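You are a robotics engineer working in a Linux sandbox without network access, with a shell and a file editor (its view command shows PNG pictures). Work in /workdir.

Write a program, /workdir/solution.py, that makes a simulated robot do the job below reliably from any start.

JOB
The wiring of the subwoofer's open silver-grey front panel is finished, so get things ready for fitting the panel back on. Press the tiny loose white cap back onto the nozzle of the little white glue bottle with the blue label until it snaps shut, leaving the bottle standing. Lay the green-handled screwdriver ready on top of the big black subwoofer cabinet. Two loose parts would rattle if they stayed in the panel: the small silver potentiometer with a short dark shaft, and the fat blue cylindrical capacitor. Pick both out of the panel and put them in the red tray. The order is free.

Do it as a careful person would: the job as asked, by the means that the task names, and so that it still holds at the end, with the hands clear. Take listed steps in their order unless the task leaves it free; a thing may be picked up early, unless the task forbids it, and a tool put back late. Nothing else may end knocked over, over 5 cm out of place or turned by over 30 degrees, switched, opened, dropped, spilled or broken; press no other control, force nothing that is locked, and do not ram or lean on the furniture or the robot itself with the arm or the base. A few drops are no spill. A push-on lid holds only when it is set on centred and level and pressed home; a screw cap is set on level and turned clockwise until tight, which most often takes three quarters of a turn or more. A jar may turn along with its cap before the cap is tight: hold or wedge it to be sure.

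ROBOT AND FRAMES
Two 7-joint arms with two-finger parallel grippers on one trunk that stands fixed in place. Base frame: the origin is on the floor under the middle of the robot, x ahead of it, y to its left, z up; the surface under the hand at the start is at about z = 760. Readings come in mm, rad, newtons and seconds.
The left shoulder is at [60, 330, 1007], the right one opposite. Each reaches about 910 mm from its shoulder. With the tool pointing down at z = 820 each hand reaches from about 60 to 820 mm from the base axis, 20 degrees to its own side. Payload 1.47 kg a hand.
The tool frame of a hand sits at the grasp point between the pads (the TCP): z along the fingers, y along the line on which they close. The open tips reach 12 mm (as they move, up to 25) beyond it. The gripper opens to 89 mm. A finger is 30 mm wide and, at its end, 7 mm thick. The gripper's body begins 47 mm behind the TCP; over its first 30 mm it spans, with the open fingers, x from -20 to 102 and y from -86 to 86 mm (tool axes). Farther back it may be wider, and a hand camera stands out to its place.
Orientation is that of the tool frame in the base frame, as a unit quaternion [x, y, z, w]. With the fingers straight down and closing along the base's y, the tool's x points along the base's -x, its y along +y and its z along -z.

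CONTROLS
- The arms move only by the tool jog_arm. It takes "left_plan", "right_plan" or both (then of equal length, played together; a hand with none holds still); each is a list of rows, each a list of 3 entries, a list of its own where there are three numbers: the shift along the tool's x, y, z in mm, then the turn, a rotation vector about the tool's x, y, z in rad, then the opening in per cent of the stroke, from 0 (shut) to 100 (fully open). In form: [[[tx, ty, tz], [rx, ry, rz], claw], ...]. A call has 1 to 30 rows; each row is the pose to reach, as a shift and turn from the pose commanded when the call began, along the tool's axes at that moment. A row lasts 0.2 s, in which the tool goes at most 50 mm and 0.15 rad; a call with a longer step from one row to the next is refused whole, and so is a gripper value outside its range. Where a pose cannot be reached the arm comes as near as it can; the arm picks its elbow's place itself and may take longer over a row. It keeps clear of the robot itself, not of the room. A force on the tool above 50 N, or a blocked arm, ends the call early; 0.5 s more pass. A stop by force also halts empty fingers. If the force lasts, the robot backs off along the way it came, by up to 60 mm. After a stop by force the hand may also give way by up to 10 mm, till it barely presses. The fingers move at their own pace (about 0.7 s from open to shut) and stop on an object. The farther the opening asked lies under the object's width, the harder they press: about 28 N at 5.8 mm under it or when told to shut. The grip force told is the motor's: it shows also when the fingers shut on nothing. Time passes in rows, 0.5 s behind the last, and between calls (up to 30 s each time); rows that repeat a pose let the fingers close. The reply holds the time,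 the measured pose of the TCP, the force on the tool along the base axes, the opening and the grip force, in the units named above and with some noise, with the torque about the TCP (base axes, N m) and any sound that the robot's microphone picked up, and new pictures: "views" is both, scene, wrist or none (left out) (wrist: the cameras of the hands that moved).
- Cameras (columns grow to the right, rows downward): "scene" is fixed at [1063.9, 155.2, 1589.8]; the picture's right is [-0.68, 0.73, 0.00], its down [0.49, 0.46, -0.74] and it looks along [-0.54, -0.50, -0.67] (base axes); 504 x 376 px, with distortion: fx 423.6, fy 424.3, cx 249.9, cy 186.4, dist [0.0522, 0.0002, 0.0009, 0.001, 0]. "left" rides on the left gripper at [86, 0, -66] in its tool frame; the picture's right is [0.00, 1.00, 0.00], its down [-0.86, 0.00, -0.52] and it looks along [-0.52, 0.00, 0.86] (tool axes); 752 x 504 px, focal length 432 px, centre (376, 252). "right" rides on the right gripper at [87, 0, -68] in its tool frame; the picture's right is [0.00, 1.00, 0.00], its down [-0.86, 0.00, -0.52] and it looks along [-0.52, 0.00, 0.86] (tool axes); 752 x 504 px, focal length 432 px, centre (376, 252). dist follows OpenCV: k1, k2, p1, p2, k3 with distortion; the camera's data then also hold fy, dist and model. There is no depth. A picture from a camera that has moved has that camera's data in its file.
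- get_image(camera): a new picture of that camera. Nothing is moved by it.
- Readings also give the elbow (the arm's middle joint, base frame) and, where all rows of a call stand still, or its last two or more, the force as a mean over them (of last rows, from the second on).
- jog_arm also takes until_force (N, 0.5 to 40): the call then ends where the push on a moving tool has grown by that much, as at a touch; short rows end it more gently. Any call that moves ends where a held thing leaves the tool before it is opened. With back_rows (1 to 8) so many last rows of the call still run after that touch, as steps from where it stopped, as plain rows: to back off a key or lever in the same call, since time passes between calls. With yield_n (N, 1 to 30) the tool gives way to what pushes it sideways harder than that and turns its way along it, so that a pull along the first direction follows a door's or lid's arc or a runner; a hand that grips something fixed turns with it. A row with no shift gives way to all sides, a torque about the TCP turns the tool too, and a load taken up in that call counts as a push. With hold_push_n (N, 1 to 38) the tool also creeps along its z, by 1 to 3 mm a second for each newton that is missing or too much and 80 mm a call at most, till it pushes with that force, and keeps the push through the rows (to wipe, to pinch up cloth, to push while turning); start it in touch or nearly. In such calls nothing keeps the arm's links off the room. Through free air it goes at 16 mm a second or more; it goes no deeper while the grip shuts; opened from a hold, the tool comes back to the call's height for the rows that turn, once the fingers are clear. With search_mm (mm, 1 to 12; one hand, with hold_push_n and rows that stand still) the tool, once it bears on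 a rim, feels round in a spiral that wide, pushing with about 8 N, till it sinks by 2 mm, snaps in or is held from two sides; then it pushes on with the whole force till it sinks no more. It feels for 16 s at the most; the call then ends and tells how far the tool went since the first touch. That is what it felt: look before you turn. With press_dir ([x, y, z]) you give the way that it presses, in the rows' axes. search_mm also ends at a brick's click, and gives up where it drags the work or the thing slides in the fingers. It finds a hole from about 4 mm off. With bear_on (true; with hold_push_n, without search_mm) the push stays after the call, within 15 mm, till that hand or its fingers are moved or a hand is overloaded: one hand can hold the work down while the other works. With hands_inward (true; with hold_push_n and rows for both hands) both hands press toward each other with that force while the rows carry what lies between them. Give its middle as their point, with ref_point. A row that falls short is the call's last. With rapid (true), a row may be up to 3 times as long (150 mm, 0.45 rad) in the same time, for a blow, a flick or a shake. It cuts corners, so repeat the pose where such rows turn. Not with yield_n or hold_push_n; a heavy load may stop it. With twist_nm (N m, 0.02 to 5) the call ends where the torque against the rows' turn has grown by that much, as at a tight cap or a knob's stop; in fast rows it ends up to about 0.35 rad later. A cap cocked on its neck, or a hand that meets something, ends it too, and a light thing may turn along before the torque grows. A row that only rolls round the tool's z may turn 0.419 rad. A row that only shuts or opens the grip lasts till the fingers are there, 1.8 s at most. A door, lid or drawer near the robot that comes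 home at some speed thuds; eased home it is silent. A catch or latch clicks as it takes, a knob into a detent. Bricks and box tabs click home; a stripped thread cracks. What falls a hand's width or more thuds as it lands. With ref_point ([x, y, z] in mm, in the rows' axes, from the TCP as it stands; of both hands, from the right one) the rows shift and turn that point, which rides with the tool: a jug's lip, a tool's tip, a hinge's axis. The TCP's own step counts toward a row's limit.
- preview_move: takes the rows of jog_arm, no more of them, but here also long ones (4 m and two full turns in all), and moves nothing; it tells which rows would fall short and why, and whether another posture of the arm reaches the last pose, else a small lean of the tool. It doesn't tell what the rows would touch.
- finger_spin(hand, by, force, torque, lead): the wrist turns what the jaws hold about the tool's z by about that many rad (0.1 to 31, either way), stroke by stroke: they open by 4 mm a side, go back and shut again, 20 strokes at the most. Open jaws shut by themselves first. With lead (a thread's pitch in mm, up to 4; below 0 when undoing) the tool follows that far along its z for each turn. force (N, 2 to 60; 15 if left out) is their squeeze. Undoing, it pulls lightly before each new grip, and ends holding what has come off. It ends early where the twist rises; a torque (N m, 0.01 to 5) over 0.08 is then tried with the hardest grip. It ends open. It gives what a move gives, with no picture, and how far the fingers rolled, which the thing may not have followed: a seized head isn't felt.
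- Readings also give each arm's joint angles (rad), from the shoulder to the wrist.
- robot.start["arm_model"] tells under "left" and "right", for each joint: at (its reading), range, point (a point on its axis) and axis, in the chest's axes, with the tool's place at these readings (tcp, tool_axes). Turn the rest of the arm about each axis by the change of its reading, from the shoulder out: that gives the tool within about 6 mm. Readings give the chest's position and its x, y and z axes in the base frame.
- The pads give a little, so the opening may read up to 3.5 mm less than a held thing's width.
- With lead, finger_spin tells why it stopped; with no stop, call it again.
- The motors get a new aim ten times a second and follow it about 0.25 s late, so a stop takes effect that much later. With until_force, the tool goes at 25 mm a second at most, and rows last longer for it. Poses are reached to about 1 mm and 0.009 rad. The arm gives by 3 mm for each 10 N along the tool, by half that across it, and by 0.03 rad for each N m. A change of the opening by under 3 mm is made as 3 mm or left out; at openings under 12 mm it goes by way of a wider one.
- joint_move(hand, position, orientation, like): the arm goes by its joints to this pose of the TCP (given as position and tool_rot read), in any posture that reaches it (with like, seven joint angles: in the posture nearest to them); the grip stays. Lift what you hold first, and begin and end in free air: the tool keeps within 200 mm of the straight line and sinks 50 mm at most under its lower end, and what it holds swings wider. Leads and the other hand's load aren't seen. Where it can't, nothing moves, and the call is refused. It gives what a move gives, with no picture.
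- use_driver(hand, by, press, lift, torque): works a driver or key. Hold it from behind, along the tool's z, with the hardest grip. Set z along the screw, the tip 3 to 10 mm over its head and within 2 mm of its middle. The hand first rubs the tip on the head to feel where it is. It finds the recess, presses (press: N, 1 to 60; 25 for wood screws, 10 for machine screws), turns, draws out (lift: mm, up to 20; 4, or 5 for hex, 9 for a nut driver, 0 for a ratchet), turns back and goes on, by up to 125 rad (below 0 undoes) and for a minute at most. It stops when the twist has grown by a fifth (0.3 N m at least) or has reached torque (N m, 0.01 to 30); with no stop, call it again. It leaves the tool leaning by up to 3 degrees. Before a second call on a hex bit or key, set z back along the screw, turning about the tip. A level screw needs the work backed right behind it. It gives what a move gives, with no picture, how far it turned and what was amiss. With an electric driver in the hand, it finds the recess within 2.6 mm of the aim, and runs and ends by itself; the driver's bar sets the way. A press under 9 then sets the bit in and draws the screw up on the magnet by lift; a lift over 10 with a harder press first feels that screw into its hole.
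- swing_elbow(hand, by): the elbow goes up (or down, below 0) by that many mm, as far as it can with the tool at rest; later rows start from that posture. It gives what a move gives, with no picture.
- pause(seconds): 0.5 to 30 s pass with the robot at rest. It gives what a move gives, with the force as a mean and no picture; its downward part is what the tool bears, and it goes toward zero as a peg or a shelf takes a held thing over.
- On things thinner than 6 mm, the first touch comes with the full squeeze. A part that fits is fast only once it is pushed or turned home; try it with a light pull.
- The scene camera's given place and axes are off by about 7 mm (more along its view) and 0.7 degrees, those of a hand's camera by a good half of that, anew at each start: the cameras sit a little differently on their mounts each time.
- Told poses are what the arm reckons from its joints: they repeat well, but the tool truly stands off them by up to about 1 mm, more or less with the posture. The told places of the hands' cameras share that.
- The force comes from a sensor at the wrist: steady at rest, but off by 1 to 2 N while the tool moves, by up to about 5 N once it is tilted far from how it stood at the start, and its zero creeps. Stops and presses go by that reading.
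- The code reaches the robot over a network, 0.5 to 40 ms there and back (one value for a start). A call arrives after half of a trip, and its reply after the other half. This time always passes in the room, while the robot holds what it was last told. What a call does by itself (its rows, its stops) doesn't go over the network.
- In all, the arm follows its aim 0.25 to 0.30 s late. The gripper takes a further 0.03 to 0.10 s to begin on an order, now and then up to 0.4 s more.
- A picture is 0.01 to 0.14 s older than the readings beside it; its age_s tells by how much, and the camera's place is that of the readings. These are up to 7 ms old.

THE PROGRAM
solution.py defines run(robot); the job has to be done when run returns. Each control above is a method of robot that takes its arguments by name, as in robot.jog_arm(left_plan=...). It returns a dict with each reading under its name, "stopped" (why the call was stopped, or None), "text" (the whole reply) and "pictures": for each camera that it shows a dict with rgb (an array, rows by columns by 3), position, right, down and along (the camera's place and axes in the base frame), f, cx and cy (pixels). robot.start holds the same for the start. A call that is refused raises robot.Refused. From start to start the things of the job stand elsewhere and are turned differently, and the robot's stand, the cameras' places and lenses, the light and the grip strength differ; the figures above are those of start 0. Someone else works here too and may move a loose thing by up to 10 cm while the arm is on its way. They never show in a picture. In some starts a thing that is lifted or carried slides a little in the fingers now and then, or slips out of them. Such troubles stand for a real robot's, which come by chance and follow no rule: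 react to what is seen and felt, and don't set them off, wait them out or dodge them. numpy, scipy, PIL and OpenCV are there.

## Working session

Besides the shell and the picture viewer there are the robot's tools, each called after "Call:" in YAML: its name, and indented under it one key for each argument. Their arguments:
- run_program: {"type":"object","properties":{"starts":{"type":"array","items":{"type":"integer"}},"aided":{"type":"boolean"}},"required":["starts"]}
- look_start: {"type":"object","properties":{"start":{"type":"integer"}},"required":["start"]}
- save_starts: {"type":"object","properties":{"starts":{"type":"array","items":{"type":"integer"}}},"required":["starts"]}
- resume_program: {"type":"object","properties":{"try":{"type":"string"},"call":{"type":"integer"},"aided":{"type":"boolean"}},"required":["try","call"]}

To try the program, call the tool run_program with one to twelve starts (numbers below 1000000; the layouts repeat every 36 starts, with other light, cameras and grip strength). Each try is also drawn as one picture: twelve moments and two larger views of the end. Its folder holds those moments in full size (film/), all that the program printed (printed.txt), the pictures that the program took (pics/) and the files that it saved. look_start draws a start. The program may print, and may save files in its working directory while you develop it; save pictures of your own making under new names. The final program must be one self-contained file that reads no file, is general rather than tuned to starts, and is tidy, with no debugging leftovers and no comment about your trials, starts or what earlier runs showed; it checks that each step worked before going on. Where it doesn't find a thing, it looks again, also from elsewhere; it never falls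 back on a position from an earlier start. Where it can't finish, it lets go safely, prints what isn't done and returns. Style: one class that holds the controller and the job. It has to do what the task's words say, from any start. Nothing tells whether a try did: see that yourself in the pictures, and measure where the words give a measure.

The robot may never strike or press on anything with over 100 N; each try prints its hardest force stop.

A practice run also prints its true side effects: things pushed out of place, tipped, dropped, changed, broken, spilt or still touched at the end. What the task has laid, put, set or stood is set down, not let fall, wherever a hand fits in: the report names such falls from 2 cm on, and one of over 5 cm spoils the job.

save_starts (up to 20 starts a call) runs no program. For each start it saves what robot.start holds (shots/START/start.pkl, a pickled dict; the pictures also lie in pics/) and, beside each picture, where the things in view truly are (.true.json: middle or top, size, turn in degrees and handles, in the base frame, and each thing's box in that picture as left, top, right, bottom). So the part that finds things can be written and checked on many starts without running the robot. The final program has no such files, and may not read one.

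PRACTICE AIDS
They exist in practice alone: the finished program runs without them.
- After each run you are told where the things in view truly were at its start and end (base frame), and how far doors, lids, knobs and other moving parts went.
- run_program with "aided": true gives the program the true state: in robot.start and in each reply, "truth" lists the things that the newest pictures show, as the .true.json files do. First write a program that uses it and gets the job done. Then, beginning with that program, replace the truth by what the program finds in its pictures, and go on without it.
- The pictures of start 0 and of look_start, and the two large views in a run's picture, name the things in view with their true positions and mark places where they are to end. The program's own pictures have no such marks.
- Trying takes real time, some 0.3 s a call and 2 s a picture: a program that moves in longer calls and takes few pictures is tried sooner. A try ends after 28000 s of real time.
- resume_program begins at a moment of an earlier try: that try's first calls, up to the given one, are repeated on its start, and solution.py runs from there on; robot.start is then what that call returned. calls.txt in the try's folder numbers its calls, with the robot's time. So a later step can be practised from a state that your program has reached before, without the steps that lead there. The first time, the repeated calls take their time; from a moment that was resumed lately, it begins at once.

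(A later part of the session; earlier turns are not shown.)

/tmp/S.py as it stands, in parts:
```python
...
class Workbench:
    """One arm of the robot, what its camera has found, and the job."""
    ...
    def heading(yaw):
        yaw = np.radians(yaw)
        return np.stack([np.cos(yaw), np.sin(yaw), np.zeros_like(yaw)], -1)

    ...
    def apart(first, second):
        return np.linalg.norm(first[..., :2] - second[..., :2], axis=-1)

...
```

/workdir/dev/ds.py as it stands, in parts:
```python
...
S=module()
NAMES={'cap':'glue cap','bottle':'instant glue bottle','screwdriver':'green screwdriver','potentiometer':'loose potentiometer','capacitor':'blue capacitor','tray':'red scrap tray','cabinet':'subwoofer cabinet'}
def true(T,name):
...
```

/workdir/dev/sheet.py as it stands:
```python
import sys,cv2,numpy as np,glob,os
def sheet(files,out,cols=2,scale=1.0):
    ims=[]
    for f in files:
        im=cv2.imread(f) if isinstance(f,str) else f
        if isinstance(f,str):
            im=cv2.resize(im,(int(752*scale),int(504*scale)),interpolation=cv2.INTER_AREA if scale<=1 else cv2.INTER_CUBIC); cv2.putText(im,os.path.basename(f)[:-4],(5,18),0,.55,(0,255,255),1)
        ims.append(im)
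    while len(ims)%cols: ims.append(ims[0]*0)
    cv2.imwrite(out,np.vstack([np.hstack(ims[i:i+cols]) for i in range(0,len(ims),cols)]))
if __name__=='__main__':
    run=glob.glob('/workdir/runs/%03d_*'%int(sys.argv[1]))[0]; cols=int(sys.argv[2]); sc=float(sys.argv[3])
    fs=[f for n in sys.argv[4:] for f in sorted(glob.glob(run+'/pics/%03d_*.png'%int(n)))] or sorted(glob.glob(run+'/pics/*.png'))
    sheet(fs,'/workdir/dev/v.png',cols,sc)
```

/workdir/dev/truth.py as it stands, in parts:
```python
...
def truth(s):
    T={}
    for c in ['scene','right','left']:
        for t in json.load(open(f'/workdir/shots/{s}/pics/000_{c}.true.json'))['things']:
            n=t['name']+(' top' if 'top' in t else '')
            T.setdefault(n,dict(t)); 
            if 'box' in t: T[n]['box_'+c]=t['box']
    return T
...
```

```bash
cd /workdir/dev && sed -n 330,680p main.py
```

```text
        return view

    @staticmethod
    def project(view, points):
        rays = (points - view.at) @ view.axes @ view.lens.T
        return rays[..., :2] / np.maximum(rays[..., 2:], 1e-3)

    @staticmethod
    def at_height(view, pixels, z):
        rays = np.insert(np.asarray(pixels, float), 2, 1, -1) @ (view.axes @ np.linalg.inv(view.lens)).T
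        return view.at + rays * ((z - view.at[2]) / rays[..., 2])[..., None]

    @staticmethod
    def homography(view, z):
        """From (x, y) on the level plane at z to pixels."""
        return view.lens @ view.axes.T @ np.column_stack([[1, 0, 0], [0, 1, 0], z * UP - view.at])

    @staticmethod
    def sample(image, pixels):
        return ndimage.map_coordinates(image, [pixels[..., 1], pixels[..., 0]], order=1)

    def calibrate(self, lens):
        """Find how the camera sits on its mount from the outline of the open fingers."""
        gray = np.mean(self.finger_pictures, 0, dtype=np.float32)
        edges = [((-10, 0, -1.22), (10, 0, -1.22), 14), ((-14.62, 0, -20), (-14.62, 0, -6), 12),
                 ((14.77, 2.8, -1.23), (14.77, 5.7, -1.23), 8), ((16, 6.74, -5), (16, 6.74, -13), 8)]
        points = np.vstack([np.linspace(*edge) for edge in edges]) + [0, STROKE / 2, self.fingertip(STROKE)]
        along = np.vstack([np.tile(np.subtract(end, begin), (count, 1)) for begin, end, count in edges])
        points, along = np.vstack([points, points * [1, -1, 1]]), np.vstack([along, along * [-1, 1, -1]])
        view = Record(lens=lens, tool=np.eye(3), tcp=np.zeros(3))

        def outline(mount, shift=0):
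            return self.project(self.seat(view, mount), points + shift)

        mount = np.zeros(6)
        normals = (outline(mount, along / 100) - outline(mount)) @ [[0, -1], [1, 0]]
        normals /= np.linalg.norm(normals, axis=1, keepdims=True)
        shifts = np.mgrid[-11:12, -11:12, -11:12].reshape(3, -1).T
        pixels, soft = outline(mount, -shifts[:, None]), cv2.GaussianBlur(np.log(np.minimum(gray, 110) + 10), (0, 0), 1.5)
        contrast = self.sample(soft, pixels + 3 * normals) - self.sample(soft, pixels - 3 * normals)
        mount[:3] = shifts[np.minimum(contrast, 0.4).mean(1).argmax()]
        soft = cv2.GaussianBlur(gray, (0, 0), 0.8)
        for reach in (5, 2):
            pixels = outline(mount) + np.arange(-reach, reach, 0.1)[:, None, None] * normals
            slope = ndimage.gaussian_filter1d(self.sample(soft, pixels + normals) - self.sample(soft, pixels - normals), 3, axis=0)
            found, weight = pixels[slope.argmax(0), np.arange(len(points))], np.clip(slope.max(0) / 30, 0, 1)
            mount = least_squares(lambda m: np.r_[weight * ((outline(m) - found) * normals).sum(1), 0.3 * m / [3, 3, 3, 4, 4, 4]],
                                  mount, loss="soft_l1", f_scale=0.3).x
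        self.mount = mount

    def relief(self, views):
        """Points of the room, from the level planes at which neighbouring views agree."""
        first, size = views[0], views[0].free.shape[::-1]
        nearest = max(first.at[2] - CABINET_TOP - 25, 125)
        levels = first.at[2] - 1 / np.linspace(1 / (first.at[2] - TABLE + 12), 1 / nearest, 80)
        details = []
        for view in views:
            log = np.log(cv2.GaussianBlur(view.rgb.astype(np.float32), (0, 0), 0.8) + 25)
            details.append(np.dstack([log - 0.9 * cv2.GaussianBlur(log, (0, 0), 4), np.float32(1 - view.free)]))
        costs = np.zeros((len(levels), *first.free.shape), np.float32)
        for cost, z in zip(costs, levels):
            for view, detail in zip(views[1:], details[1:]):
                warp = self.homography(first, z) @ np.linalg.inv(self.homography(view, z))
                difference = cv2.absdiff(cv2.warpPerspective(detail, warp, size, borderValue=(0, 0, 0, 1)), details[0])
                cost += np.minimum(cv2.transform(difference, np.ones((1, 4))), 0.6)
            cost[:] = cv2.GaussianBlur(cost, (0, 0), 1.6)
        best = np.clip(costs.argmin(0), 1, len(levels) - 2)
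        below, least, above = np.take_along_axis(costs, np.array([best - 1, best, best + 1]), 0)
        for offset in range(-4, 5):
            np.put_along_axis(costs, np.clip(best + offset, 0, len(levels) - 1)[None], 9, 0)
        sure = (least < np.minimum(below, above)) & (least < 0.35) & (costs.min(0) > 1.35 * least + 0.015)
        sure &= (first.free > 0) & (cv2.morphologyEx(np.uint8(best), cv2.MORPH_GRADIENT, np.ones((5, 5))) < 4)
        best = np.int16(best * sure)
        cv2.filterSpeckles(best, 0, 40, 1)
        kept = np.nonzero(best)
        level = best[kept] + (below - above)[kept] / (2 * (below + above - 2 * least)[kept])
        pixels = np.column_stack(kept[::-1])
        points = self.at_height(first, pixels, np.interp(level, range(len(levels)), levels))
        return points[self.shown(views, self.at_height(first, pixels, TABLE))]

    def shown(self, views, points):
        return np.all([self.sample(view.free, self.project(view, points)) for view in views], 0)

    def inspect(self, target, distance):
        """Take three views from above the target and renew the cloud there; false if out of reach."""
        lines = []
        for turn in range(-90, 91, 30):
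            for tilt in (1, 11, 21, 31, 41, 51, 61):
                pose = self.pose_for(target, CAMERA_AT + distance * CAMERA_AXES[:, 2], self.arm_bearing(target) + turn, tilt)
                aside = [self.shifted(pose, 0.14 * distance * self.heading(pose[3] + way)) for way in (135, -135)]
                lines.append(([pose] + aside, abs(turn) / 60 + abs(tilt - 31) / 8))
        poses, bias = map(np.array, zip(*lines))
        cost = self.strain(poses) + self.crowding(self.shifted(poses, -10 * UP), STROKE, self.obstacles())
        cost, views = cost.max(1) + bias, []
        if cost.min() >= IMPOSSIBLE:
            return False
        self.untwist(target)
        for pose in poses[cost.argmin()]:
            if views:
                self.move(pose, 20, views="wrist")
            else:
                self.travel(pose, 0 if self.held else STROKE, views="wrist")
            views.append(self.view())
        self.check_grip()
        if not self.held:
            self.finger_pictures += [cv2.cvtColor(view.rgb, cv2.COLOR_RGB2GRAY) for view in views]
            self.calibrate(views[0].lens)
        self.views = [self.seat(view, self.mount) for view in views]
        self.cloud = np.vstack([self.cloud[~self.shown(views, self.cloud)], self.relief(views)])
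        return True

    # ---------------------------------------------------------------- finding

    @staticmethod
    def tints(view):
        """How light, cool, blue, green, red and tan each pixel is, as one tall image."""
        if not hasattr(view, "tints"):
            r, g, b = cv2.split(cv2.GaussianBlur(view.rgb.astype(np.float32), (0, 0), 0.8))
            colours = [b - (r + g) / 2, b - np.maximum(r, g), g - np.maximum(r, b),
                       r - np.maximum(g, b), np.minimum(r - b, 2 * (g - b))]
            tints = np.array([np.log(np.minimum(g, b) + 15), *(colours / (r + g + b + 30))])
            tints[BLUE:] = np.maximum(tints[BLUE:], -0.03)
            tints[GREEN] = cv2.morphologyEx(tints[GREEN], cv2.MORPH_CLOSE, np.ones((9, 9)))
            tints[:, cv2.erode(view.free, None, borderValue=0) == 0] = np.nan
            view.tints = tints
        return view.tints

    @classmethod
    def catalogue(cls):
        """How each thing looks and is gripped in each way it can rest, x being along its length.

        rest: height of its origin; mark: tint, size and place of a blob that gives it away;
        slack: how far from an edge its two sides are compared; sure: the score that confirms it.
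        """
        def edges(points, along, radius, tint, contrast, kind=RISE):
            return np.array([[*point, *way, radius, tint, contrast, kind]
                             for point, way in zip(points, np.broadcast_to(along, np.shape(points)))])

        def rod(begin, end, radius, count, *look):
            points, along = np.linspace(begin, end, count), np.subtract(end, begin)
            return np.vstack([edges(points, side * along, radius, *look) for side in (1, -1)])

        def ring(middle, radius, count, *look, arc=180):
            turns = np.linspace(-arc, arc, 2 * count + 1)[1::2]
            return edges(middle + radius * cls.heading(turns), radius * cls.heading(turns + 90), 0, *look)

        def box(middle, size, counts, *look):
            sides = []
            for side in range(4):
                out, along = cls.heading(np.array([90 * side, 90 * side + 90]))
                spread = np.linspace(-0.38, 0.38, counts[side % 2]) * size[1 - side % 2]
                sides.extend(edges(middle + size[side % 2] / 2 * out + np.outer(spread, along), along, 0, *look))
            return np.array(sides)

        def shape(*parts, **facts):
            return Record(edges=np.vstack(parts), splits=np.cumsum([len(part) for part in parts])[:-1], **facts)

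        origin, all_round, half_round = np.zeros(3), range(0, 360, 15), range(0, 180, 15)
        shoulder = ring(-48 * UP, np.array([19, 12, 0]), 16, COOL, 0.008)
        return {
            "cap": {"upright": shape(
                *np.split(ring(6.6 * UP, 4.85, 24, LIGHT, 0.12), 8),
                ring(6.6 * UP, 2.5, 8, LIGHT, 0.15, FLAT), ring(6.6 * UP, 4.85, 8, GREEN, 0.1, FLAT),
                rest=6.7, mark=(LIGHT, 3, 6.6 * UP), turns=[0], slack=1.4, sure=0.7,
                grasp=Record(width=9.7, gap=16, depth=5, reach=0, turns=all_round))},
            "bottle": {
                "open": shape(
                    *np.split(ring(origin, 1.35, 12, LIGHT, 0.03), 2), shoulder,
                    ring(-25 * UP, 5.5, 12, LIGHT, 0.25, FLAT),
                    rest=101, mark=(LIGHT, 1, origin), turns=half_round, slack=1.2, sure=0.62),
                "capped": shape(
                    ring(4 * UP, 4.85, 20, LIGHT, 0.05), shoulder, ring(4 * UP, 2, 8, LIGHT, 0.15, FLAT),
                    rest=101, mark=(LIGHT, 3, 4 * UP), turns=half_round, slack=1.6, sure=0.6)},
            "potentiometer": {"upright": shape(
                ring(2 * UP, 7.6, 16, LIGHT, 0.1), ring(18 * UP, 2.9, 8, LIGHT, -0.15),
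                box((-10, 0, 0), (6, 14), (5, 3), TAN, 0.03),
                rest=5, mark=(TAN, 3, (-10, 0, 0)), turns=all_round, slack=2, sure=0.58,
                grasp=Record(width=15.5, gap=25, depth=2.5, reach=6, turns=(0, 180)))},
            "capacitor": {"lying": shape(
                *np.split(rod((-17, 0, 0), (17, 0, 0), 10.5, 8, BLUE, 0.12), 2),
                *np.split(box(5 * UP, (41, 18), (5, 0), BLUE, 0.12), 2),
                rest=10.5, mark=(BLUE, 9, origin), turns=half_round, slack=4, sure=0.58,
                grasp=Record(width=21, gap=30, depth=7, reach=12, turns=(0, 180)))},
            "screwdriver": {"lying": shape(
                rod((-36, 0, 0), (12, 0, 0), 12.5, 8, GREEN, 0.06), rod((25, 0, 0), (29, 0, 0), 9.5, 2, GREEN, 0.06),
                box((-1, 0, 0), (86, 16), (4, 0), GREEN, 0.06), rod((52, 0, 0), (110, 0, 0), 2.8, 8, LIGHT, 0.1, EDGE),
                rest=13, mark=(GREEN, 20, (-6, 0, 0)), turns=range(0, 360, 10), slack=5, sure=0.58,
                grasp=Record(width=26, gap=37, depth=10.5, reach=36, turns=(0, 180)))},
            "tray": {"upright": shape(
                *np.split(box(origin, TRAY_SIZE, (9, 9), RED, 0.06), 2),
                rest=25, mark=(RED, 35, origin), turns=half_round, slack=10, sure=0.55)},
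            "cabinet": {"upright": shape(
                box(origin, CABINET_SIZE, (8, 12), LIGHT, 0.15, EDGE), ring((-130, 0, 0), 76, 16, LIGHT, 0.2, arc=75),
                box((40, 0, 0), (130, 125), (5, 5), LIGHT, 0.1, FLAT),
                rest=CABINET_TOP - TABLE, mark=(LIGHT, 28, (-95, 0, 0)), turns=range(0, 360, 6), slack=12, sure=0.6)},
        }

    def match(self, shape, views, guesses, slack):
        """How well the views show the outline at each guess (x, y, z, yaw), at most 1."""
        radius, tint, contrast, kind = shape.edges[:, 6:].T
        turn = Rotation.from_rotvec(guesses[:, 3:] * UP, degrees=True).as_matrix().mT
        points, along = guesses[:, None, :3] + shape.edges[:, :3] @ turn, shape.edges[:, 3:6] @ turn
        scores = []
        for view in views:
            outward = np.cross(points - view.at, along)
            outward /= np.linalg.norm(outward, axis=-1, keepdims=True) + 1e-9
            height, width = view.free.shape
            sides = []
            for reach in (np.where(radius > 0, np.maximum(radius - slack, 0), -slack), radius + slack):
                pixels = np.clip(self.project(view, points + reach[:, None] * outward), 0, [width - 1, height - 1])
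                pixels[..., 1] += tint * height
                sides.append(cv2.remap(self.tints(view).reshape(-1, width), pixels.astype(np.float32), None, cv2.INTER_LINEAR))
            rise = (sides[0] - sides[1]) / contrast
            rise /= 1 + abs(rise)
            scores.append(np.select([kind == EDGE, kind == FLAT], [abs(rise), 1 - 2 * abs(rise)], rise))
        scores = np.stack(scores, 1)
        parts = [np.nansum(part, (1, 2)) / np.maximum(np.isfinite(part).sum((1, 2)), part.shape[2] * 0.3 * (1 + len(views)))
                 for part in np.split(scores, shape.splits, 2)]
        return 0.6 * np.mean(parts, 0) + 0.4 * np.min(parts, 0)

    def guesses(self, shape, heights):
        """Places and turns of a thing that would explain the blobs of its tint."""
        tint, size, (ahead, _, above) = shape.mark
        guesses = []
        for view in self.views:
            image = self.tints(view)[tint]
            image = np.nan_to_num(image, nan=np.nanmedian(image))
            blur = size * view.lens[0, 0] * abs(view.axes[2, 2]) / max(view.at[2] - heights[0], 50)
            blobs = cv2.GaussianBlur(image, (0, 0), blur) - cv2.GaussianBlur(image, (0, 0), 1.6 * blur)
            rows, columns = np.nonzero(blobs == cv2.dilate(blobs, np.ones((5, 5))))
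            pixels = np.c_[columns, rows][np.argsort(-blobs[rows, columns])[:int(8 + 400 / size ** 2)]]
            for z in heights:
                marks = self.at_height(view, pixels, z + above) - above * UP
                guesses += [np.insert(marks - ahead * self.heading(yaw), 3, yaw, 1) for yaw in shape.turns]
        return np.vstack(guesses)

    def shortlist(self, shape, guesses, avoid):
        """The few distinct guesses that match best, each shifted to where it fits."""
        scores = np.hstack([self.match(shape, self.views, batch, shape.slack) for batch in np.array_split(guesses, 8)])
        scores -= sum(self.apart(guesses, spot) < 8 * shape.slack for spot in avoid)
        shifts = np.mgrid[-2:3, -2:3, :1, :1].reshape(4, -1).T * shape.slack
        guesses = (guesses[np.argsort(-scores)[:150], None] + shifts).reshape(-1, 4)
        scores = self.match(shape, self.views, guesses, shape.slack)
        for _ in range(10):
            best = guesses[scores.argmax()]
            scores -= (self.apart(guesses, best) < 3 * shape.slack) & (abs(self.wrap(guesses[:, 3] - best[3])) < 25)
            yield best

    def refine(self, shape, views, guess, level):
        """Climb from a guess to the best match near it; with level, its height is kept."""
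        sight = guess[:3] - np.mean([view.at for view in views], 0)
        ways = [[1, 0, 0, 0], [0, 1, 0, 0]]
        if not level:
            ways.append(np.r_[4 * sight / np.linalg.norm(sight), 0])
        if len(shape.turns) > 1:
            ways.append([0, 0, 0, 80 / abs(shape.edges[:, :2]).max()])
        steps = ((np.indices([3] * len(ways)).reshape(len(ways), -1).T + 1) % 3 - 1) @ np.array(ways)
        for slack, step in shape.slack * np.repeat([(1, 0.8), (0.8, 0.4), (0.6, 0.2), (0.5, 0.07)], 3, 0):
            guesses = guess + step * steps
            guess = guesses[self.match(shape, views, guesses, slack).argmax()]
        score = self.match(shape, views, guess[None], 0.8 * shape.slack)[0]
        return Record(at=guess[:3], yaw=guess[3], shape=shape, margin=score - shape.sure, level=level)

    def find(self, name, floor=TABLE, avoid=()):
        """The best match for a thing in the newest views; its margin is positive if it is sure."""
        found = []
        for shape in self.shapes[name].values():
            heights = floor + shape.rest + np.array([0, 11, 24] if hasattr(shape, "grasp") else [0])
            for guess in self.shortlist(shape, self.guesses(shape, heights), avoid):
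                place = self.refine(shape, self.views, guess, len(heights) == 1)
                if not place.level and place.at[2] < heights[0] + 4:
                    on_floor = self.at_height(self.views[0], self.project(self.views[0], place.at), heights[0])
                    place = self.refine(shape, self.views, np.r_[on_floor, place.yaw], True)
                found.append(place)
        return max(found, key=lambda place: place.margin)

    def lead(self, name, avoid=()):
        """Where a thing most likely is. From afar the bottle shows best as a lone slim pillar."""
        if name != "bottle":
            return self.find(name, avoid=avoid).at
        tall = self.cloud[self.cloud[:, 2] > NOZZLE_TOP - 46]
        if not len(tall):
            return self.find(name, avoid=avoid).at
        heights = np.zeros((700, 1000), np.float32)
        np.maximum.at(heights, self.cells(tall), tall[:, 2])
        pillars = (cv2.GaussianBlur(np.float32((heights > 0) & (heights < NOZZLE_TOP + 12)), (0, 0), 4)
                   - 4 * cv2.GaussianBlur(np.float32(heights > 0), (0, 0), 14))
        scores = pillars[self.cells(tall)] - sum(self.apart(tall, spot) < 30 for spot in avoid)
        return np.r_[tall[scores.argmax(), :2], NOZZLE_TOP]

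    def confirm(self, name, lead):
        """Look at a lead from close by; true if the thing is there or near."""
        distance = {"bottle": 175, "tray": 340, "cabinet": 340}.get(name, 260)
        on_cabinet = name != "cabinet" and self.within(lead, self.places["cabinet"], CABINET_SIZE)
        floor = CABINET_TOP if on_cabinet else TABLE
        lead = np.r_[lead[:2], floor + min(shape.rest for shape in self.shapes[name].values())]
        for _ in range(2):
            if not self.inspect(lead, distance):
                break
            place = self.find(name, floor)
            if place.margin > 0 and self.apart(place.at, lead) < distance / 6:
                self.places[name], self.leads[name] = place, place.at
                return True
            if place.margin < -0.12 or self.apart(place.at, lead) < 12:
                break
            lead = place.at
        return False

    def locate(self, name):
        """Find a thing afresh: where it was last seen, else from ever farther around."""
        lead, rejected = self.leads[name], []
        middle = lead if name in self.places else self.work_area
        middle = np.r_[middle[:2], CABINET_TOP - 80 if name == "cabinet" else TABLE + 20]
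        spots = [middle + radius * self.heading(self.arm_bearing(middle) + turn)
                 for radius, turns in ((0, [0]), (150, (90, 270, 0, 180)), (380, (90, 270, 45, 315))) for turn in turns]
        while not self.confirm(name, lead):
            rejected.append(lead)
            if not spots:
                raise RuntimeError(f"the {name} was not found")
            self.inspect(spots.pop(0), WIDE_VIEW)
            lead = self.lead(name, rejected[-2:])
        return self.places[name]

    def still_there(self, name, tolerance):
        """Measure a thing again in the picture just taken; false if it is no longer at its place."""
        known, view = self.places[name], self.view()
        place = self.refine(known.shape, [view], np.r_[known.at, known.yaw], True)
        if place.margin < -tolerance or self.apart(place.at, known.at) > 3 + known.shape.slack:
            return False
        if not known.level:
            place = self.refine(known.shape, self.views + [view] * 2, np.r_[known.at, known.yaw], False)
        self.places[name] = place
        return True

    def survey(self):
        """Choose the hand from the first pictures, then get to know the bench with its camera."""
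        self.views = [self.view(camera) for camera in self.readings["pictures"]]
        first = {name: self.find(name) for name in ("cabinet", "capacitor", "screwdriver", "tray")}
        self.leads = {name: place.at for name, place in first.items()}
        self.work_area = np.average(list(self.leads.values()), 0,
                                    [np.clip(place.margin + 0.15, 0.01, 0.1) for place in first.values()])
        self.use_hand("left" if self.work_area[1] > 50 else "right")
        cabinet = self.locate("cabinet")
        self.work_area = cabinet.at - CABINET_SIZE[0] * self.heading(cabinet.yaw)
        self.use_hand("left" if self.work_area[1] > 0 else "right")
        self.inspect(np.r_[self.work_area[:2], TABLE + 20], WIDE_VIEW + 60)
        for name in ("bottle", "cap", "screwdriver", "capacitor", "potentiometer"):
            self.leads[name] = self.lead(name)

    # ---------------------------------------------------------------- handling
```

```bash
cd /workdir/dev && sed -n 680,1000p main.py
```

```text
    def plan_grasp(self, name, deliveries):
        """The grasp that is freest and easiest, counting the best delivery that it allows."""
        place, maps = self.places[name], self.obstacles(name)
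        grasp, poses, costs = place.shape.grasp, [], []
        for tilt in (0, 10, 20, 30, 40):
            lean, across = np.radians(tilt), max(-10, -0.6 * tilt)
            below = (grasp.depth - (14 + across) * np.sin(lean)) / np.cos(lean)
            grip = np.array([across, 0, self.fingertip(grasp.width) - below])
            onward = deliveries(grip, tilt)[1].min()
            for shift in (0, -4, 4, -8) if grasp.reach > 10 else (0,):
                options = np.array([self.pose_for(place.at + shift * self.heading(yaw), grip, yaw, tilt)
                                    for yaw in np.add(grasp.turns, place.yaw)])
                poses.append(options)
                costs.append(self.crowding(options, grasp.gap, maps) + tilt / 15 + abs(shift) / 20 + onward
                             + self.strain(np.array([options, self.shifted(options, 100 * UP)])).max(0))
        return self.cheapest(np.vstack(poses), np.hstack(costs))

    def pick(self, name, deliveries):
        """Take hold of a thing that has just been located, and lift it a little."""
        before, pose = self.places[name], self.plan_grasp(name, deliveries)
        grasp = before.shape.grasp
        self.travel(self.shifted(pose, 45 * UP), grasp.gap, views="wrist")
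        if not self.still_there(name, 0.25):
            raise RuntimeError(f"the {name} is no longer where it was seen")
        place = self.places[name]
        pose = self.shifted(pose, place.at - before.at)
        self.move(self.shifted(pose, 32 * UP), 10)
        if self.move(pose, 2.5, until_force=4):
            if self.pose()[2] > pose[2] + 6:
                raise RuntimeError(f"the fingers met something beside the {name}")
            self.move(self.shifted(self.pose(), 1.5 * UP))
        self.set_opening(0)
        grip = Rotation.from_quat(self.reading("tool_rot")).inv().apply(place.at - self.pose()[:3])
        self.held = Record(name=name, grip=grip * [1, 0, 1], tilt=pose[4], gap=grasp.gap, origin=self.pose())
        if abs(self.reading("width") - grasp.width) > 0.25 * grasp.width:
            self.release()
            raise RuntimeError(f"the fingers did not close on the {name}")
        self.move(self.shifted(self.pose(), 40 * UP), 8, views="wrist")
        self.check_grip()

    def check_grip(self):
        if self.held and self.reading("width") < 2.5:
            name, self.leads[self.held.name], self.held = self.held.name, self.in_room(self.held.grip), None
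            raise RuntimeError(f"the {name} slipped out of the fingers")

    def delivery(self, deliveries):
        return self.cheapest(*deliveries(self.held.grip, self.held.tilt))

    def load(self):
        """The upward force on the hand."""
        return self.reading("wrist_force")[2]

    def nudge(self, spot, rise):
        """Move up or down a little while in touch, staying over the spot."""
        now = self.pose()
        return self.move(self.shifted(now, np.r_[(spot - now)[:2] / 2, rise]))

    def unload(self, free):
        """Ease the hand up until it hardly presses, so that it stays put when it opens."""
        spot = self.pose()
        for _ in range(12):
            if self.load() - free < 3:
                break
            self.nudge(spot, min((self.load() - free) / 3, 4))

    def release(self):
        gap, self.held = self.held.gap, None
        self.set_opening(max(gap, self.reading("width") + 7))
        self.move(self.shifted(self.pose(), 40 * UP), 8, rest=0)

    def set_down(self, pose):
        """Lower the held thing until it touches, at about this pose, and let it go."""
        free = self.load()
        touched = self.move(self.shifted(pose, -14 * UP), 1.6, until_force=2.5)
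        self.check_grip()
        if not touched:
            raise RuntimeError(f"nothing was felt under the {self.held.name}")
        self.unload(free)
        self.leads[self.held.name] = self.in_room(self.held.grip)
        self.release()

    def let_go(self):
        """Put a thing that is still in the hand back where it was taken from, and lift the hand clear."""
        if self.held:
            self.travel(self.shifted(self.held.origin, 35 * UP))
            self.set_down(self.held.origin)
        self.move(self.shifted(self.pose(), max(NOZZLE_TOP + 50 - self.pose()[2], 0) * UP), 15)

    # ---------------------------------------------------------------- the cap

    def nozzle_poses(self, grip, tilt):
        nozzle, turns = self.places["bottle"].at, np.arange(-120, 121, 15)
        poses = np.array([self.pose_for(nozzle, grip, self.arm_bearing(nozzle) + turn, tilt) for turn in turns])
        crowding = self.crowding(self.shifted(poses, 12 * UP), 20, self.obstacles())
        return poses, self.strain(poses) + crowding + abs(turns) / 90

    def bring_to_nozzle(self):
        """Carry the cap to the bottle; gives the pose that puts the cap's middle on the nozzle's tip."""
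        for tolerance in (0.08, 0.25, 0.25):
            pose = self.delivery(self.nozzle_poses)
            self.travel(self.shifted(pose, 28 * UP - pose[4] * self.heading(pose[3])), views="wrist")
            if self.still_there("bottle", tolerance):
                return self.pose_for(self.places["bottle"].at, self.held.grip, *pose[3:])
            self.locate("bottle")
        raise RuntimeError("the nozzle could not be made out")

    def slip_over_nozzle(self, pose):
        """Touch down lightly, about the aim, until the cap sinks deeper than its rim would let it."""
        offsets = [radius * self.heading(pose[3] + turn) for radius in (2, 4) for turn in (0, 180, 60, 240, 120, 300)]
        offsets, touches, deep = [np.zeros(3)] + offsets, [], 2.5
        self.move(self.shifted(pose, 22 * UP))
        for _ in range(16):
            offset = offsets.pop(0)
            self.move(self.shifted(pose, offset + 16 * UP), 5)
            touched = self.move(self.shifted(pose, offset - 6 * UP), 1, until_force=2, views="wrist")
            self.check_grip()
            height = self.pose()[2] - pose[2]
            if touched and height < deep:
                return
            self.move(self.shifted(self.pose(), (16 - height) * UP), 5, rest=0)
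            if touched:
                touches.append((height, offset))
                lowest, there = min(touches, key=lambda touch: touch[0])
                if lowest < height - 6:
                    offsets, touches, deep = [there] + offsets, [], height - 5
            if not offsets:
                break
        raise RuntimeError("the cap did not slide over the nozzle")

    def press_home(self, free, limit):
        """Press straight down in small steps until the snap is heard, then ease off."""
        spot = self.pose()
        for _ in range(30):
            self.snapped |= "snap" in str(self.readings["heard"])
            if self.snapped or self.load() - free > limit or self.pose()[2] < spot[2] - 5:
                break
            self.nudge(spot, -2)
        self.unload(free)

    def press_with_fingertips(self):
        """Press on top of a cap that sits on the nozzle but has not snapped."""
        options = [self.nozzle_poses(np.array([-14 * (tilt > 0), 0, self.fingertip(0)]), tilt) for tilt in (0, 20, 40)]
        pose = self.cheapest(*map(np.concatenate, zip(*options)))
        self.travel(self.shifted(pose, 16 * UP), 0)
        free = self.load()
        if self.move(pose, 1, until_force=2):
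            self.press_home(free, 38)
        self.move(self.shifted(pose, 45 * UP), 8)

    def cap_bottle(self):
        capped = self.shapes["bottle"]["capped"]
        if self.locate("bottle").shape is not capped:
            self.snapped = False
            self.locate("cap")
            self.pick("cap", self.nozzle_poses)
            pose = self.bring_to_nozzle()
            free = self.load()
            self.slip_over_nozzle(pose)
            self.press_home(free, 22)
            self.release()
            if self.locate("bottle").shape is not capped:
                raise RuntimeError("the cap did not stay on the nozzle")
        if not self.snapped:
            self.press_with_fingertips()
            if not self.snapped or self.locate("bottle").shape is not capped:
                raise RuntimeError("the cap did not snap shut")

    # ---------------------------------------------------------------- the screwdriver

    def cabinet_poses(self, grip, tilt):
        """Poses that lay the screwdriver on the flat part of the top, behind the dome."""
        cabinet, turns = self.places["cabinet"], np.arange(-180, 180, 10)
        poses, bias = [], []
        for behind in (42, 30, 15):
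            middle = cabinet.at + behind * self.heading(cabinet.yaw) + 13 * UP
            poses += [self.pose_for(middle - 42 * self.heading(yaw), grip, yaw, tilt) for yaw in cabinet.yaw + turns]
            bias.extend(3 * self.heading(turns)[:, 1] ** 2 + (42 - behind) / 6)
        return np.array(poses), self.strain(np.array(poses)) + bias

    def screwdriver_is_laid(self):
        place = self.locate("screwdriver")
        middle = place.at + 42 * self.heading(place.yaw)
        return middle[2] > CABINET_TOP and self.within(middle, self.places["cabinet"], CABINET_SIZE - 60)

    def lay_screwdriver(self):
        if self.screwdriver_is_laid():
            return
        self.pick("screwdriver", self.cabinet_poses)
        pose = self.delivery(self.cabinet_poses)
        self.move(self.shifted(self.pose(), (pose[2] + 55 - self.pose()[2]) * UP), rest=0)
        self.check_grip()
        self.travel(self.shifted(pose, 55 * UP), views="wrist")
        self.set_down(pose)
        if not self.screwdriver_is_laid():
            raise RuntimeError("the screwdriver did not stay on the cabinet")

    # ---------------------------------------------------------------- the loose parts

    def tray_poses(self, name, grip, tilt):
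        """Poses that set a part in either half of the tray, the half without the other part first."""
        tray, poses, bias = self.places["tray"], [], []
        others = [place.at for other, place in self.places.items() if other not in (name, "tray")]
        for side in (-24, 24):
            spot = np.r_[(tray.at + side * self.heading(tray.yaw))[:2], TABLE + 3 + self.places[name].shape.rest]
            poses += [self.pose_for(spot, grip, tray.yaw + turn, tilt) for turn in (0, 90, 180, 270)]
            bias += [sum(3 * max(40 - self.apart(spot, other), 0) for other in others)] * 4
        poses = np.array(poses)
        crowding = self.crowding(poses, self.places[name].shape.grasp.gap, self.obstacles())
        return poses, self.strain(poses) + crowding + bias

    def is_in_tray(self, name):
        place = self.locate(name)
        if self.apart(place.at, self.places["tray"].at) > TRAY_SIZE[0]:
            return False
        tray = self.find("tray")
        self.places["tray"] = tray if tray.margin > 0 else self.locate("tray")
        return place.at[2] < TABLE + 25 + place.shape.rest and self.within(place.at, self.places["tray"], TRAY_SIZE - 20)

    def put_in_tray(self, name):
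        if "tray" not in self.places:
            self.locate("tray")
        if self.is_in_tray(name):
            return
        deliveries = partial(self.tray_poses, name)
        self.pick(name, deliveries)
        self.travel(self.shifted(self.delivery(deliveries), 120 * UP), views="wrist")
        if not self.still_there("tray", 0.12):
            self.locate("tray")
            for other in {"capacitor", "potentiometer"} - {name}:
                self.places[other] = self.find(other)
        pose = self.delivery(deliveries)
        self.travel(self.shifted(pose, 32 * UP))
        self.set_down(pose)
        if not self.is_in_tray(name):
            raise RuntimeError(f"the {name} did not end up in the tray")

    # ---------------------------------------------------------------- the job

    def attempt(self, label, step):
        try:
            step()
            return True
        except (RuntimeError, self.robot.Refused) as trouble:
            print(f"{label}: {trouble}")
            return False

    def work(self):
        steps = {
            "cap on the glue bottle": self.cap_bottle,
            "screwdriver on the cabinet": self.lay_screwdriver,
            "potentiometer in the tray": partial(self.put_in_tray, "potentiometer"),
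            "capacitor in the tray": partial(self.put_in_tray, "capacitor"),
        }
        if self.attempt("looking over the bench", self.survey):
            for label, step in list(steps.items()):
                for _ in range(4):
                    if self.attempt(label, step):
                        del steps[label]
                        break
                    self.attempt("letting go", self.let_go)
        for label in steps:
            print("Not done:", label)


def run(robot):
    Workbench(robot).work()
```

```bash
cd /workdir/dev && ls; cat build.sh; cat src/y_notes.py; cat src/z_log.py; cat ana.py; cat ed.py; cat nt.py; cat lg.py
```

```text
ana.py
build.sh
cal.pkl
ds.py
e1.py
e2.py
e3.py
e4.py
ed.py
ev.py
fing.py
kin.py
lg.py
main.py
nt.py
s0.png
s1.png
s2.png
sheet.py
short.sh
src
t.py
truth.py
v.png
v1.png
vis.py
xlib.py
cd /workdir/dev; cat main.py src/y_notes.py $1 src/z_log.py > ../solution.py; python3 -m py_compile ../solution.py


class Bench(Workbench):
    notes=[]
    def find(self,name,*a,**k):
        p=super().find(name,*a,**k); self.notes.append((self.robot.n-1,'find',name,p.at,p.yaw,p.margin,[k for k,v in self.shapes[name].items() if v is p.shape][0])); return p
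    def still_there(self,name,*a,**k):
        o=self.places[name]; m=self.refine(o.shape,[self.view()],np.r_[o.at,o.yaw],True).margin
        ok=super().still_there(name,*a,**k); p=self.places[name]; self.notes.append((self.robot.n-1,'still',name,p.at,p.yaw,m,ok)); return ok
    def cheapest(self,poses,cost):
        self.notes.append((self.robot.n-1,'plan',sys._getframe(1).f_code.co_name,poses[cost.argmin()],0,cost.min(),'')); return Workbench.cheapest(poses,cost)


import pickle, traceback, sys, time
class Spy:
    def __init__(s,r): s.r=r; s.start=r.start; s.Refused=r.Refused; s.log=[]; s.n=0; s.T={}; s.note('start',{},r.start)
    def note(s,name,k,r):
        f=sys._getframe(); st=[]
        while f: 
            if 'self' in f.f_locals: st.append(f.f_code.co_name+(':'+f.f_locals['name'] if isinstance(f.f_locals.get('name'),str) else ''))
            if f.f_code.co_name=='attempt': break
            f=f.f_back
        q=dict(r); q['pictures']={c:{**p,'rgb':cv2.imencode('.png',p['rgb'],[cv2.IMWRITE_PNG_COMPRESSION,1])[1]} for c,p in (r.get('pictures') or {}).items()}
        s.log.append(dict(n=s.n,call=name,args=k,stack=st[::-1][1:],reply=q)); s.n+=1
        for t in r.get('truth') or []:
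            if 'size' in t and ('centre' in t or 'tray' in t['name']): s.T[t['name']]=t
    def __getattr__(s,name):
        def f(**k):
            r=getattr(s.r,name)(**k); s.note(name,k,r); return r
        return f
def run(robot):
    spy=Spy(robot); w=Bench(spy)
    try: w.work()
    except Exception: traceback.print_exc(file=sys.stdout)
    finally: pickle.dump((spy.log,w.notes),open('log.pkl','wb'))
from lg import *
from scipy.spatial.transform import Rotation as Rot
N={'cap':'glue cap','bot':'glue bottle','sd':'green screwdriver','pot':'potentiometer','C':'blue capacitor','tray':'scrap tray','spool':'red solder spool','panel':'front panel','bp':'black test probe','rp':'red test probe'}
H={'cap':'cap_bottle','sd':'lay_screwdriver','pot':'put_in_tray:potentiometer','C':'put_in_tray:capacitor'}
def ana(f):
    L,_=load(f); h=hand(L); out=[]; last={}; inh={}
    touches=0; Fm=0
    for i,e in enumerate(L):
        r=e['reply']
        if h+'_position' not in r: continue
        F=np.array(r[h+'_wrist_force']); w=r[h+'_width']
        if np.linalg.norm(F)>Fm: Fm=np.linalg.norm(F); Fi=i
        if r.get('heard'): out.append('%s@%d(%.0fN)'%(r['heard'],i,F[2]))
        if r['stopped']:
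            if 'as was asked' not in r['stopped']: out.append('STOP@%d %s'%(i,r['stopped'][-50:]))
            elif any('pick' in s for s in e['stack']): out.append('picktouch@%d'%i)
            elif 'cap_bottle' in e['stack']: touches+=1
        for k,n in N.items():
            t=tr(r,n)
            held=k in H and H[k] in e['stack'] and r[h+'_gripper_force']>10 and w>3
            if not held: inh.pop(k,None)
            if held: last.pop(k,None)
            if not t: continue
            c=np.array(t['centre'])
            if held:
                g=np.r_[Rot.from_quat(r[h+'_tool_rot']).inv().apply(c-r[h+'_position']),t['tilt']]
                if k in inh and (np.linalg.norm((g-inh[k])[:3])>2 or abs(g[3]-inh[k][3])>3): out.append('%s slid@%d %s'%(k,i,g-inh[k])); inh[k]=g
                inh.setdefault(k,g)
            else:
                if k in last and np.linalg.norm(c-last[k])>2.5: out.append('%s moved@%d %s'%(k,i,c-last[k])); last[k]=c
                last.setdefault(k,c)
    ok=[np.linalg.norm(last['cap']-last['bot']-[0,0,47])<1.8 and last['cap'][2]<858.5 if 'cap' in last else 0,'sd' in last and last['sd'][2]>1000]+[k in last and np.linalg.norm(last[k]-last['tray'])<45 for k in('C','pot')] if last else []
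    print(f.split('/')[-2],h[0],''.join('+' if o else '-' for o in ok),'touch',touches,'F%.0f@%d'%(Fm,Fi),'; '.join(out))
for run in sys.argv[1:]:
    for f in sorted(glob.glob('/workdir/runs/%03d_*/log.pkl'%int(run)),key=lambda f:int(f.split('start')[1].split('/')[0])): ana(f)
F='/workdir/dev/main.py'
def edit(*pairs,f=F):
    s=open(f).read()
    for a,b in pairs:
        assert s.count(a)==1,(a,s.count(a)); s=s.replace(a,b)
    open(f,'w').write(s)
def between(a,b,new,f=F):
    s=open(f).read(); assert s.count(a)==1,a; i=s.index(a); j=s.index(b,i) if b else len(s); open(f,'w').write(s[:i]+new+s[j:])
from ds import *
def show(k,a=0,b=9999):
    L,notes=load(k); T={}; Ts=[]
    for e in L:
        for t in e['reply'].get('truth') or []:
            if 'size' in t and ('centre' in t or 'tray' in t['name']): T[t['name']]=t
        Ts.append(dict(T))
    for n,kind,name,at,yaw,m,x in notes:
        t=true(Ts[n],name) if name in NAMES else None
        if a<=n<=b: yield n,kind,name,at,(at-t.at if t else None),m,x
if __name__=='__main__':
    for n,kind,name,at,e,m,x in show(sys.argv[1],*map(int,sys.argv[2:])): print(n,kind,name,at if e is None else 'err %s'%e,'%.2f'%m,x)
import pickle,glob,sys,numpy as np,cv2
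np.set_printoptions(suppress=True,precision=1,linewidth=200)
def path(key):
    return sorted(glob.glob('/workdir/runs/%s/log.pkl'%(('%03d_start%s'%(int(key.split(':')[0]),key.split(':')[1])) if ':' in str(key) else '*_start%s'%key)))[-1]
def load(key):
    L,notes=pickle.load(open(key if str(key).endswith('.pkl') else path(key),'rb'))
    return L,notes
def dec(r):
    r=dict(r); r['pictures']={c:{**p,'rgb':cv2.imdecode(p['rgb'],1)} for c,p in r['pictures'].items()}; return r
def hand(L):
    for e in L[::-1]:
        for k in e['args']:
            if k.endswith('_plan'): return k[:-5]
    return 'right'
def tr(r,name):
    for t in r.get('truth') or []:
        if name in t['name'] and 'centre' in t and 'size' in t: return t
if __name__=='__main__':
    L,_=load(sys.argv[1]); h=hand(L); a,b=(int(sys.argv[2]),int(sys.argv[3])) if len(sys.argv)>3 else (0,999)
    for e in L[a:b+1]:
        r=e['reply']; t=tr(r,sys.argv[4]) if len(sys.argv)>4 else None
        st=[s for s in e['stack'] if s not in('follow','move','attempt','<lambda>')]
        print(e['n'],'%.0f'%r['time'],'/'.join(s[:14] for s in st[-2:]),np.array(r[h+'_position']),np.array(r.get(h+'_mean force',r[h+'_wrist_force'])),r[h+'_width'],(r['stopped'] or '')[:40],r.get('heard') or '','P' if r['pictures'] else '',(np.array(t['centre']),t['yaw'],t['tilt']) if t else '')
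```

```bash
cd /workdir/dev && cat ds.py; ls /workdir; ls /workdir/tries 2>/dev/null | tail; df -h /workdir | tail -1; nproc
```

```text
from lg import *
import types,os,time
from types import SimpleNamespace as Record
from sheet import sheet
def module():
    S=types.ModuleType('S'); src=open('/workdir/dev/main.py').read() if os.path.exists('/workdir/dev/main.py') else ''.join(open(f).read() for f in sorted(glob.glob('/workdir/dev/src/[a-e]*.py')))
    open('/tmp/S.py','w').write(src); exec(compile(src,'/tmp/S.py','exec'),S.__dict__); return S
S=module()
NAMES={'cap':'glue cap','bottle':'instant glue bottle','screwdriver':'green screwdriver','potentiometer':'loose potentiometer','capacitor':'blue capacitor','tray':'red scrap tray','cabinet':'subwoofer cabinet'}
def true(T,name):
    t=T.get(NAMES[name]); hd=S.Workbench.heading
    if not t: return None
    at=np.array(t.get('centre',t.get('top')),float); yaw=t['yaw']
    if name=='cap': at[2]+=.4
    if name=='bottle': at[2]=861
    if name=='screwdriver': at-=42*hd(yaw)
    if name in('capacitor','cabinet','potentiometer'): yaw+=90
    if name=='potentiometer': at[2]-=6.5; at+=2.7*hd(yaw)
    if name=='cabinet': at[2]=993
    return Record(at=at,yaw=yaw,tilt=t.get('tilt'))
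def groups(key,upto=260):
    """yields bench, list of groups (tag, n, views, truth)"""
    L,_=load(key); h=hand(L); w=S.Workbench(Record(start=dec(L[0]['reply']))); G=[]; T={}
    for e in L[::-1]:
        for t in e['reply'].get('truth') or []:
            if 'size' in t and ('centre' in t or 'tray' in t['name']): T[t['name']]=t
    G.append(Record(tag='start',n=0,views=[w.view(c) for c in('scene','left','right')],T=dict(T))); w.hand=h
    for e in L[1:upto]:
        for t in e['reply'].get('truth') or []:
            if 'size' in t and ('centre' in t or 'tray' in t['name']): T[t['name']]=t
        if h not in e['reply']['pictures']: continue
        w.take(dec(e['reply'])); v=w.view(); v.n=e['n']; v.width=e['reply'][h+'_width']; st=[s for s in e['stack'] if s not in('follow','move','attempt','<lambda>','travel')]; tag='/'.join(st)
        if 'inspect' in st and G[-1].tag==tag and len(G[-1].views)<3:
            g=G[-1]; g.views.append(v); g.T=dict(T)
            if len(g.views)==3 and v.width>85:
                w.finger_pictures+=[cv2.cvtColor(v.rgb,cv2.COLOR_RGB2GRAY) for v in g.views]
                if len(w.finger_pictures)<=15: w.calibrate(v.lens)
                for v in g.views: w.seat(v,w.mount)
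        else: G.append(Record(tag=tag,n=e['n'],views=[v],T=dict(T)))
    return w,G
def keys(*runs): return [f for r in runs for f in sorted(glob.glob('/workdir/runs/%03d_*/log.pkl'%r),key=lambda f:int(f.split('start')[1].split('/')[0]))]
def crop(v,at,half,px=160):
    s=2*half/px; M=S.Workbench.homography(v,at[2])@np.array([[s,0,at[0]-half+s/2],[0,-s,at[1]+half-s/2],[0,0,1]])
    return cv2.warpPerspective(v.rgb,M,(px,px),flags=cv2.WARP_INVERSE_MAP|cv2.INTER_CUBIC)[...,::-1].copy()
def label(im,t): cv2.putText(im,str(t),(3,12),0,.4,(0,255,255),1); return im
def draw(w,v,name,p,half,px=320,mark=True):
    sh=w.shapes[name]; turn=S.Rotation.from_rotvec(p.yaw*S.UP,degrees=True).as_matrix().T
    pts=p.at+sh.edges[:,:3]@turn; o=np.cross(pts-v.at,sh.edges[:,3:6]@turn); o/=np.linalg.norm(o,axis=1)[:,None]
    q=w.at_height(v,w.project(v,pts+sh.edges[:,6:7]*o),p.at[2])-p.at; im=crop(v,p.at,half,px)
    if mark:
      for x,y,_ in q: cv2.circle(im,(int(px/2+x/half*px/2),int(px/2-y/half*px/2)),1,(255,0,255),-1)
    return im

def sel(G,*subs,i=0): return [g for g in G if all(s in g.tag for s in subs)][i]
def parts(w,shape,views,p,k=.8):
    out=[]
    for e in np.split(shape.edges,shape.splits):
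        out.append(w.match(Record(edges=e,splits=[]),views,np.r_[p.at,p.yaw][None],k*shape.slack)[0])
    return (np.array(out)*100).astype(int)
def hmap(w,c,at,half,lo,hi,px=300):
    H=np.zeros((700,1000),np.float32); np.maximum.at(H,w.cells(c),c[:,2]); i,j=w.cells(at); n=half//2
    h=H[i-n:i+n+1,j-n:j+n+1].T[::-1]; im=cv2.applyColorMap(np.uint8(np.clip((h-lo)*255/(hi-lo),0,255)),cv2.COLORMAP_TURBO); im[h==0]=0
    return cv2.resize(im,(px,px),interpolation=cv2.INTER_NEAREST)
__pycache__
dev
pics
runs
shots
solution.py
start0
/dev/vda        252G  4.4G   77G   6% /
2
```

```bash
cd /workdir/dev && cat truth.py | head -30; cat > t.py <<'E'
from ds import *
from truth import truth
for s in range(36):
    T=truth(s)
    if not isinstance(T,dict): T={t['name']:t for t in T}
    b=true(T,'bottle'); sd=true(T,'screwdriver'); cap=true(T,'cap')
    hd=S.Workbench.heading(sd.yaw+np.array([0,90]))
    print(s,(hd@(b.at-sd.at)).round(0),'relyaw %.0f'%((b.yaw-sd.yaw)%180),'cap d %.0f'%S.Workbench.apart(b.at,cap.at), T[NAMES['bottle']]['size'])
E
python3 t.py
```

```text
import json,pickle,numpy as np
def truth(s):
    T={}
    for c in ['scene','right','left']:
        for t in json.load(open(f'/workdir/shots/{s}/pics/000_{c}.true.json'))['things']:
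            n=t['name']+(' top' if 'top' in t else '')
            T.setdefault(n,dict(t)); 
            if 'box' in t: T[n]['box_'+c]=t['box']
    return T
def start(s): return pickle.load(open(f'/workdir/shots/{s}/start.pkl','rb'))
0 [52. 59.] relyaw 28 cap d 105 [36.0, 22.0, 101.0]Traceback (most recent call last):
  File "/workdir/dev/t.py", line 8, in <module>
    print(s,(hd@(b.at-sd.at)).round(0),'relyaw %.0f'%((b.yaw-sd.yaw)%180),'cap d %.0f'%S.Workbench.apart(b.at,cap.at), T[NAMES['bottle']]['size'])
                                                                                                              ^^^^^^
AttributeError: 'NoneType' object has no attribute 'at'
```

```bash
cd /workdir/dev && cat > t.py <<'E'
from ds import *
from truth import truth
for s in range(36):
    T=truth(s)
    b=true(T,'bottle'); sd=true(T,'screwdriver'); cap=true(T,'cap')
    if not b or not sd: print(s,'?'); continue
    hd=S.Workbench.heading(sd.yaw+np.array([0,90]))
    print(s,(hd@(b.at-sd.at)).round(0),'relyaw %.0f'%((b.yaw-sd.yaw)%180),'cap d %.0f'%S.Workbench.apart(b.at,cap.at) if cap else '')
E
python3 t.py; ls ../runs | tr '\n' ' '
```

```text
0 [52. 59.] relyaw 28 cap d 105
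1 [62. 57.] relyaw 3 
2 [46. 85.] relyaw 178 
3 [44. 52.] relyaw 70 
4 [58. 60.] relyaw 14 
5 [21. 77.] relyaw 144 
6 [49. 75.] relyaw 175 
7 [56. 51.] relyaw 144 
8 [48. 77.] relyaw 62 
9 [41. 53.] relyaw 68 
10 [47. 55.] relyaw 119 
11 [49. 49.] relyaw 135 
12 [ 9. 56.] relyaw 33 
13 [49. 66.] relyaw 113 
14 [54. 50.] relyaw 176 
15 [46. 78.] relyaw 52 
16 [47. 46.] relyaw 125 
17 [12. 70.] relyaw 123 
18 [50. 62.] relyaw 120 
19 [ 8. 56.] relyaw 79 
20 [34. 47.] relyaw 48 
21 [37. 67.] relyaw 114 
22 [ 8. 78.] relyaw 9 
23 [51. 43.] relyaw 33 
24 [33. 45.] relyaw 59 
25 [25. 85.] relyaw 179 
26 [38. 48.] relyaw 128 
27 [60. 75.] relyaw 52 
28 [18. 42.] relyaw 155 
29 [44. 65.] relyaw 43 
30 [43. 43.] relyaw 154 
31 [38. 67.] relyaw 52 
32 [29. 71.] relyaw 66 
33 [24. 45.] relyaw 73 
34 [36. 63.] relyaw 167 
35 [39. 75.] relyaw 33 
003_start0 004_start0 005_start0 005_start17 006_start12 006_start17 006_start20 006_start22 006_start33 006_start4 006_start5 006_start7 007_start0 007_start17 008_start1 008_start11 008_start12 008_start13 008_start14 008_start2 008_start3 008_start4 008_start5 008_start6 008_start8 008_start9 009_start15 009_start16 009_start18 009_start19 
```

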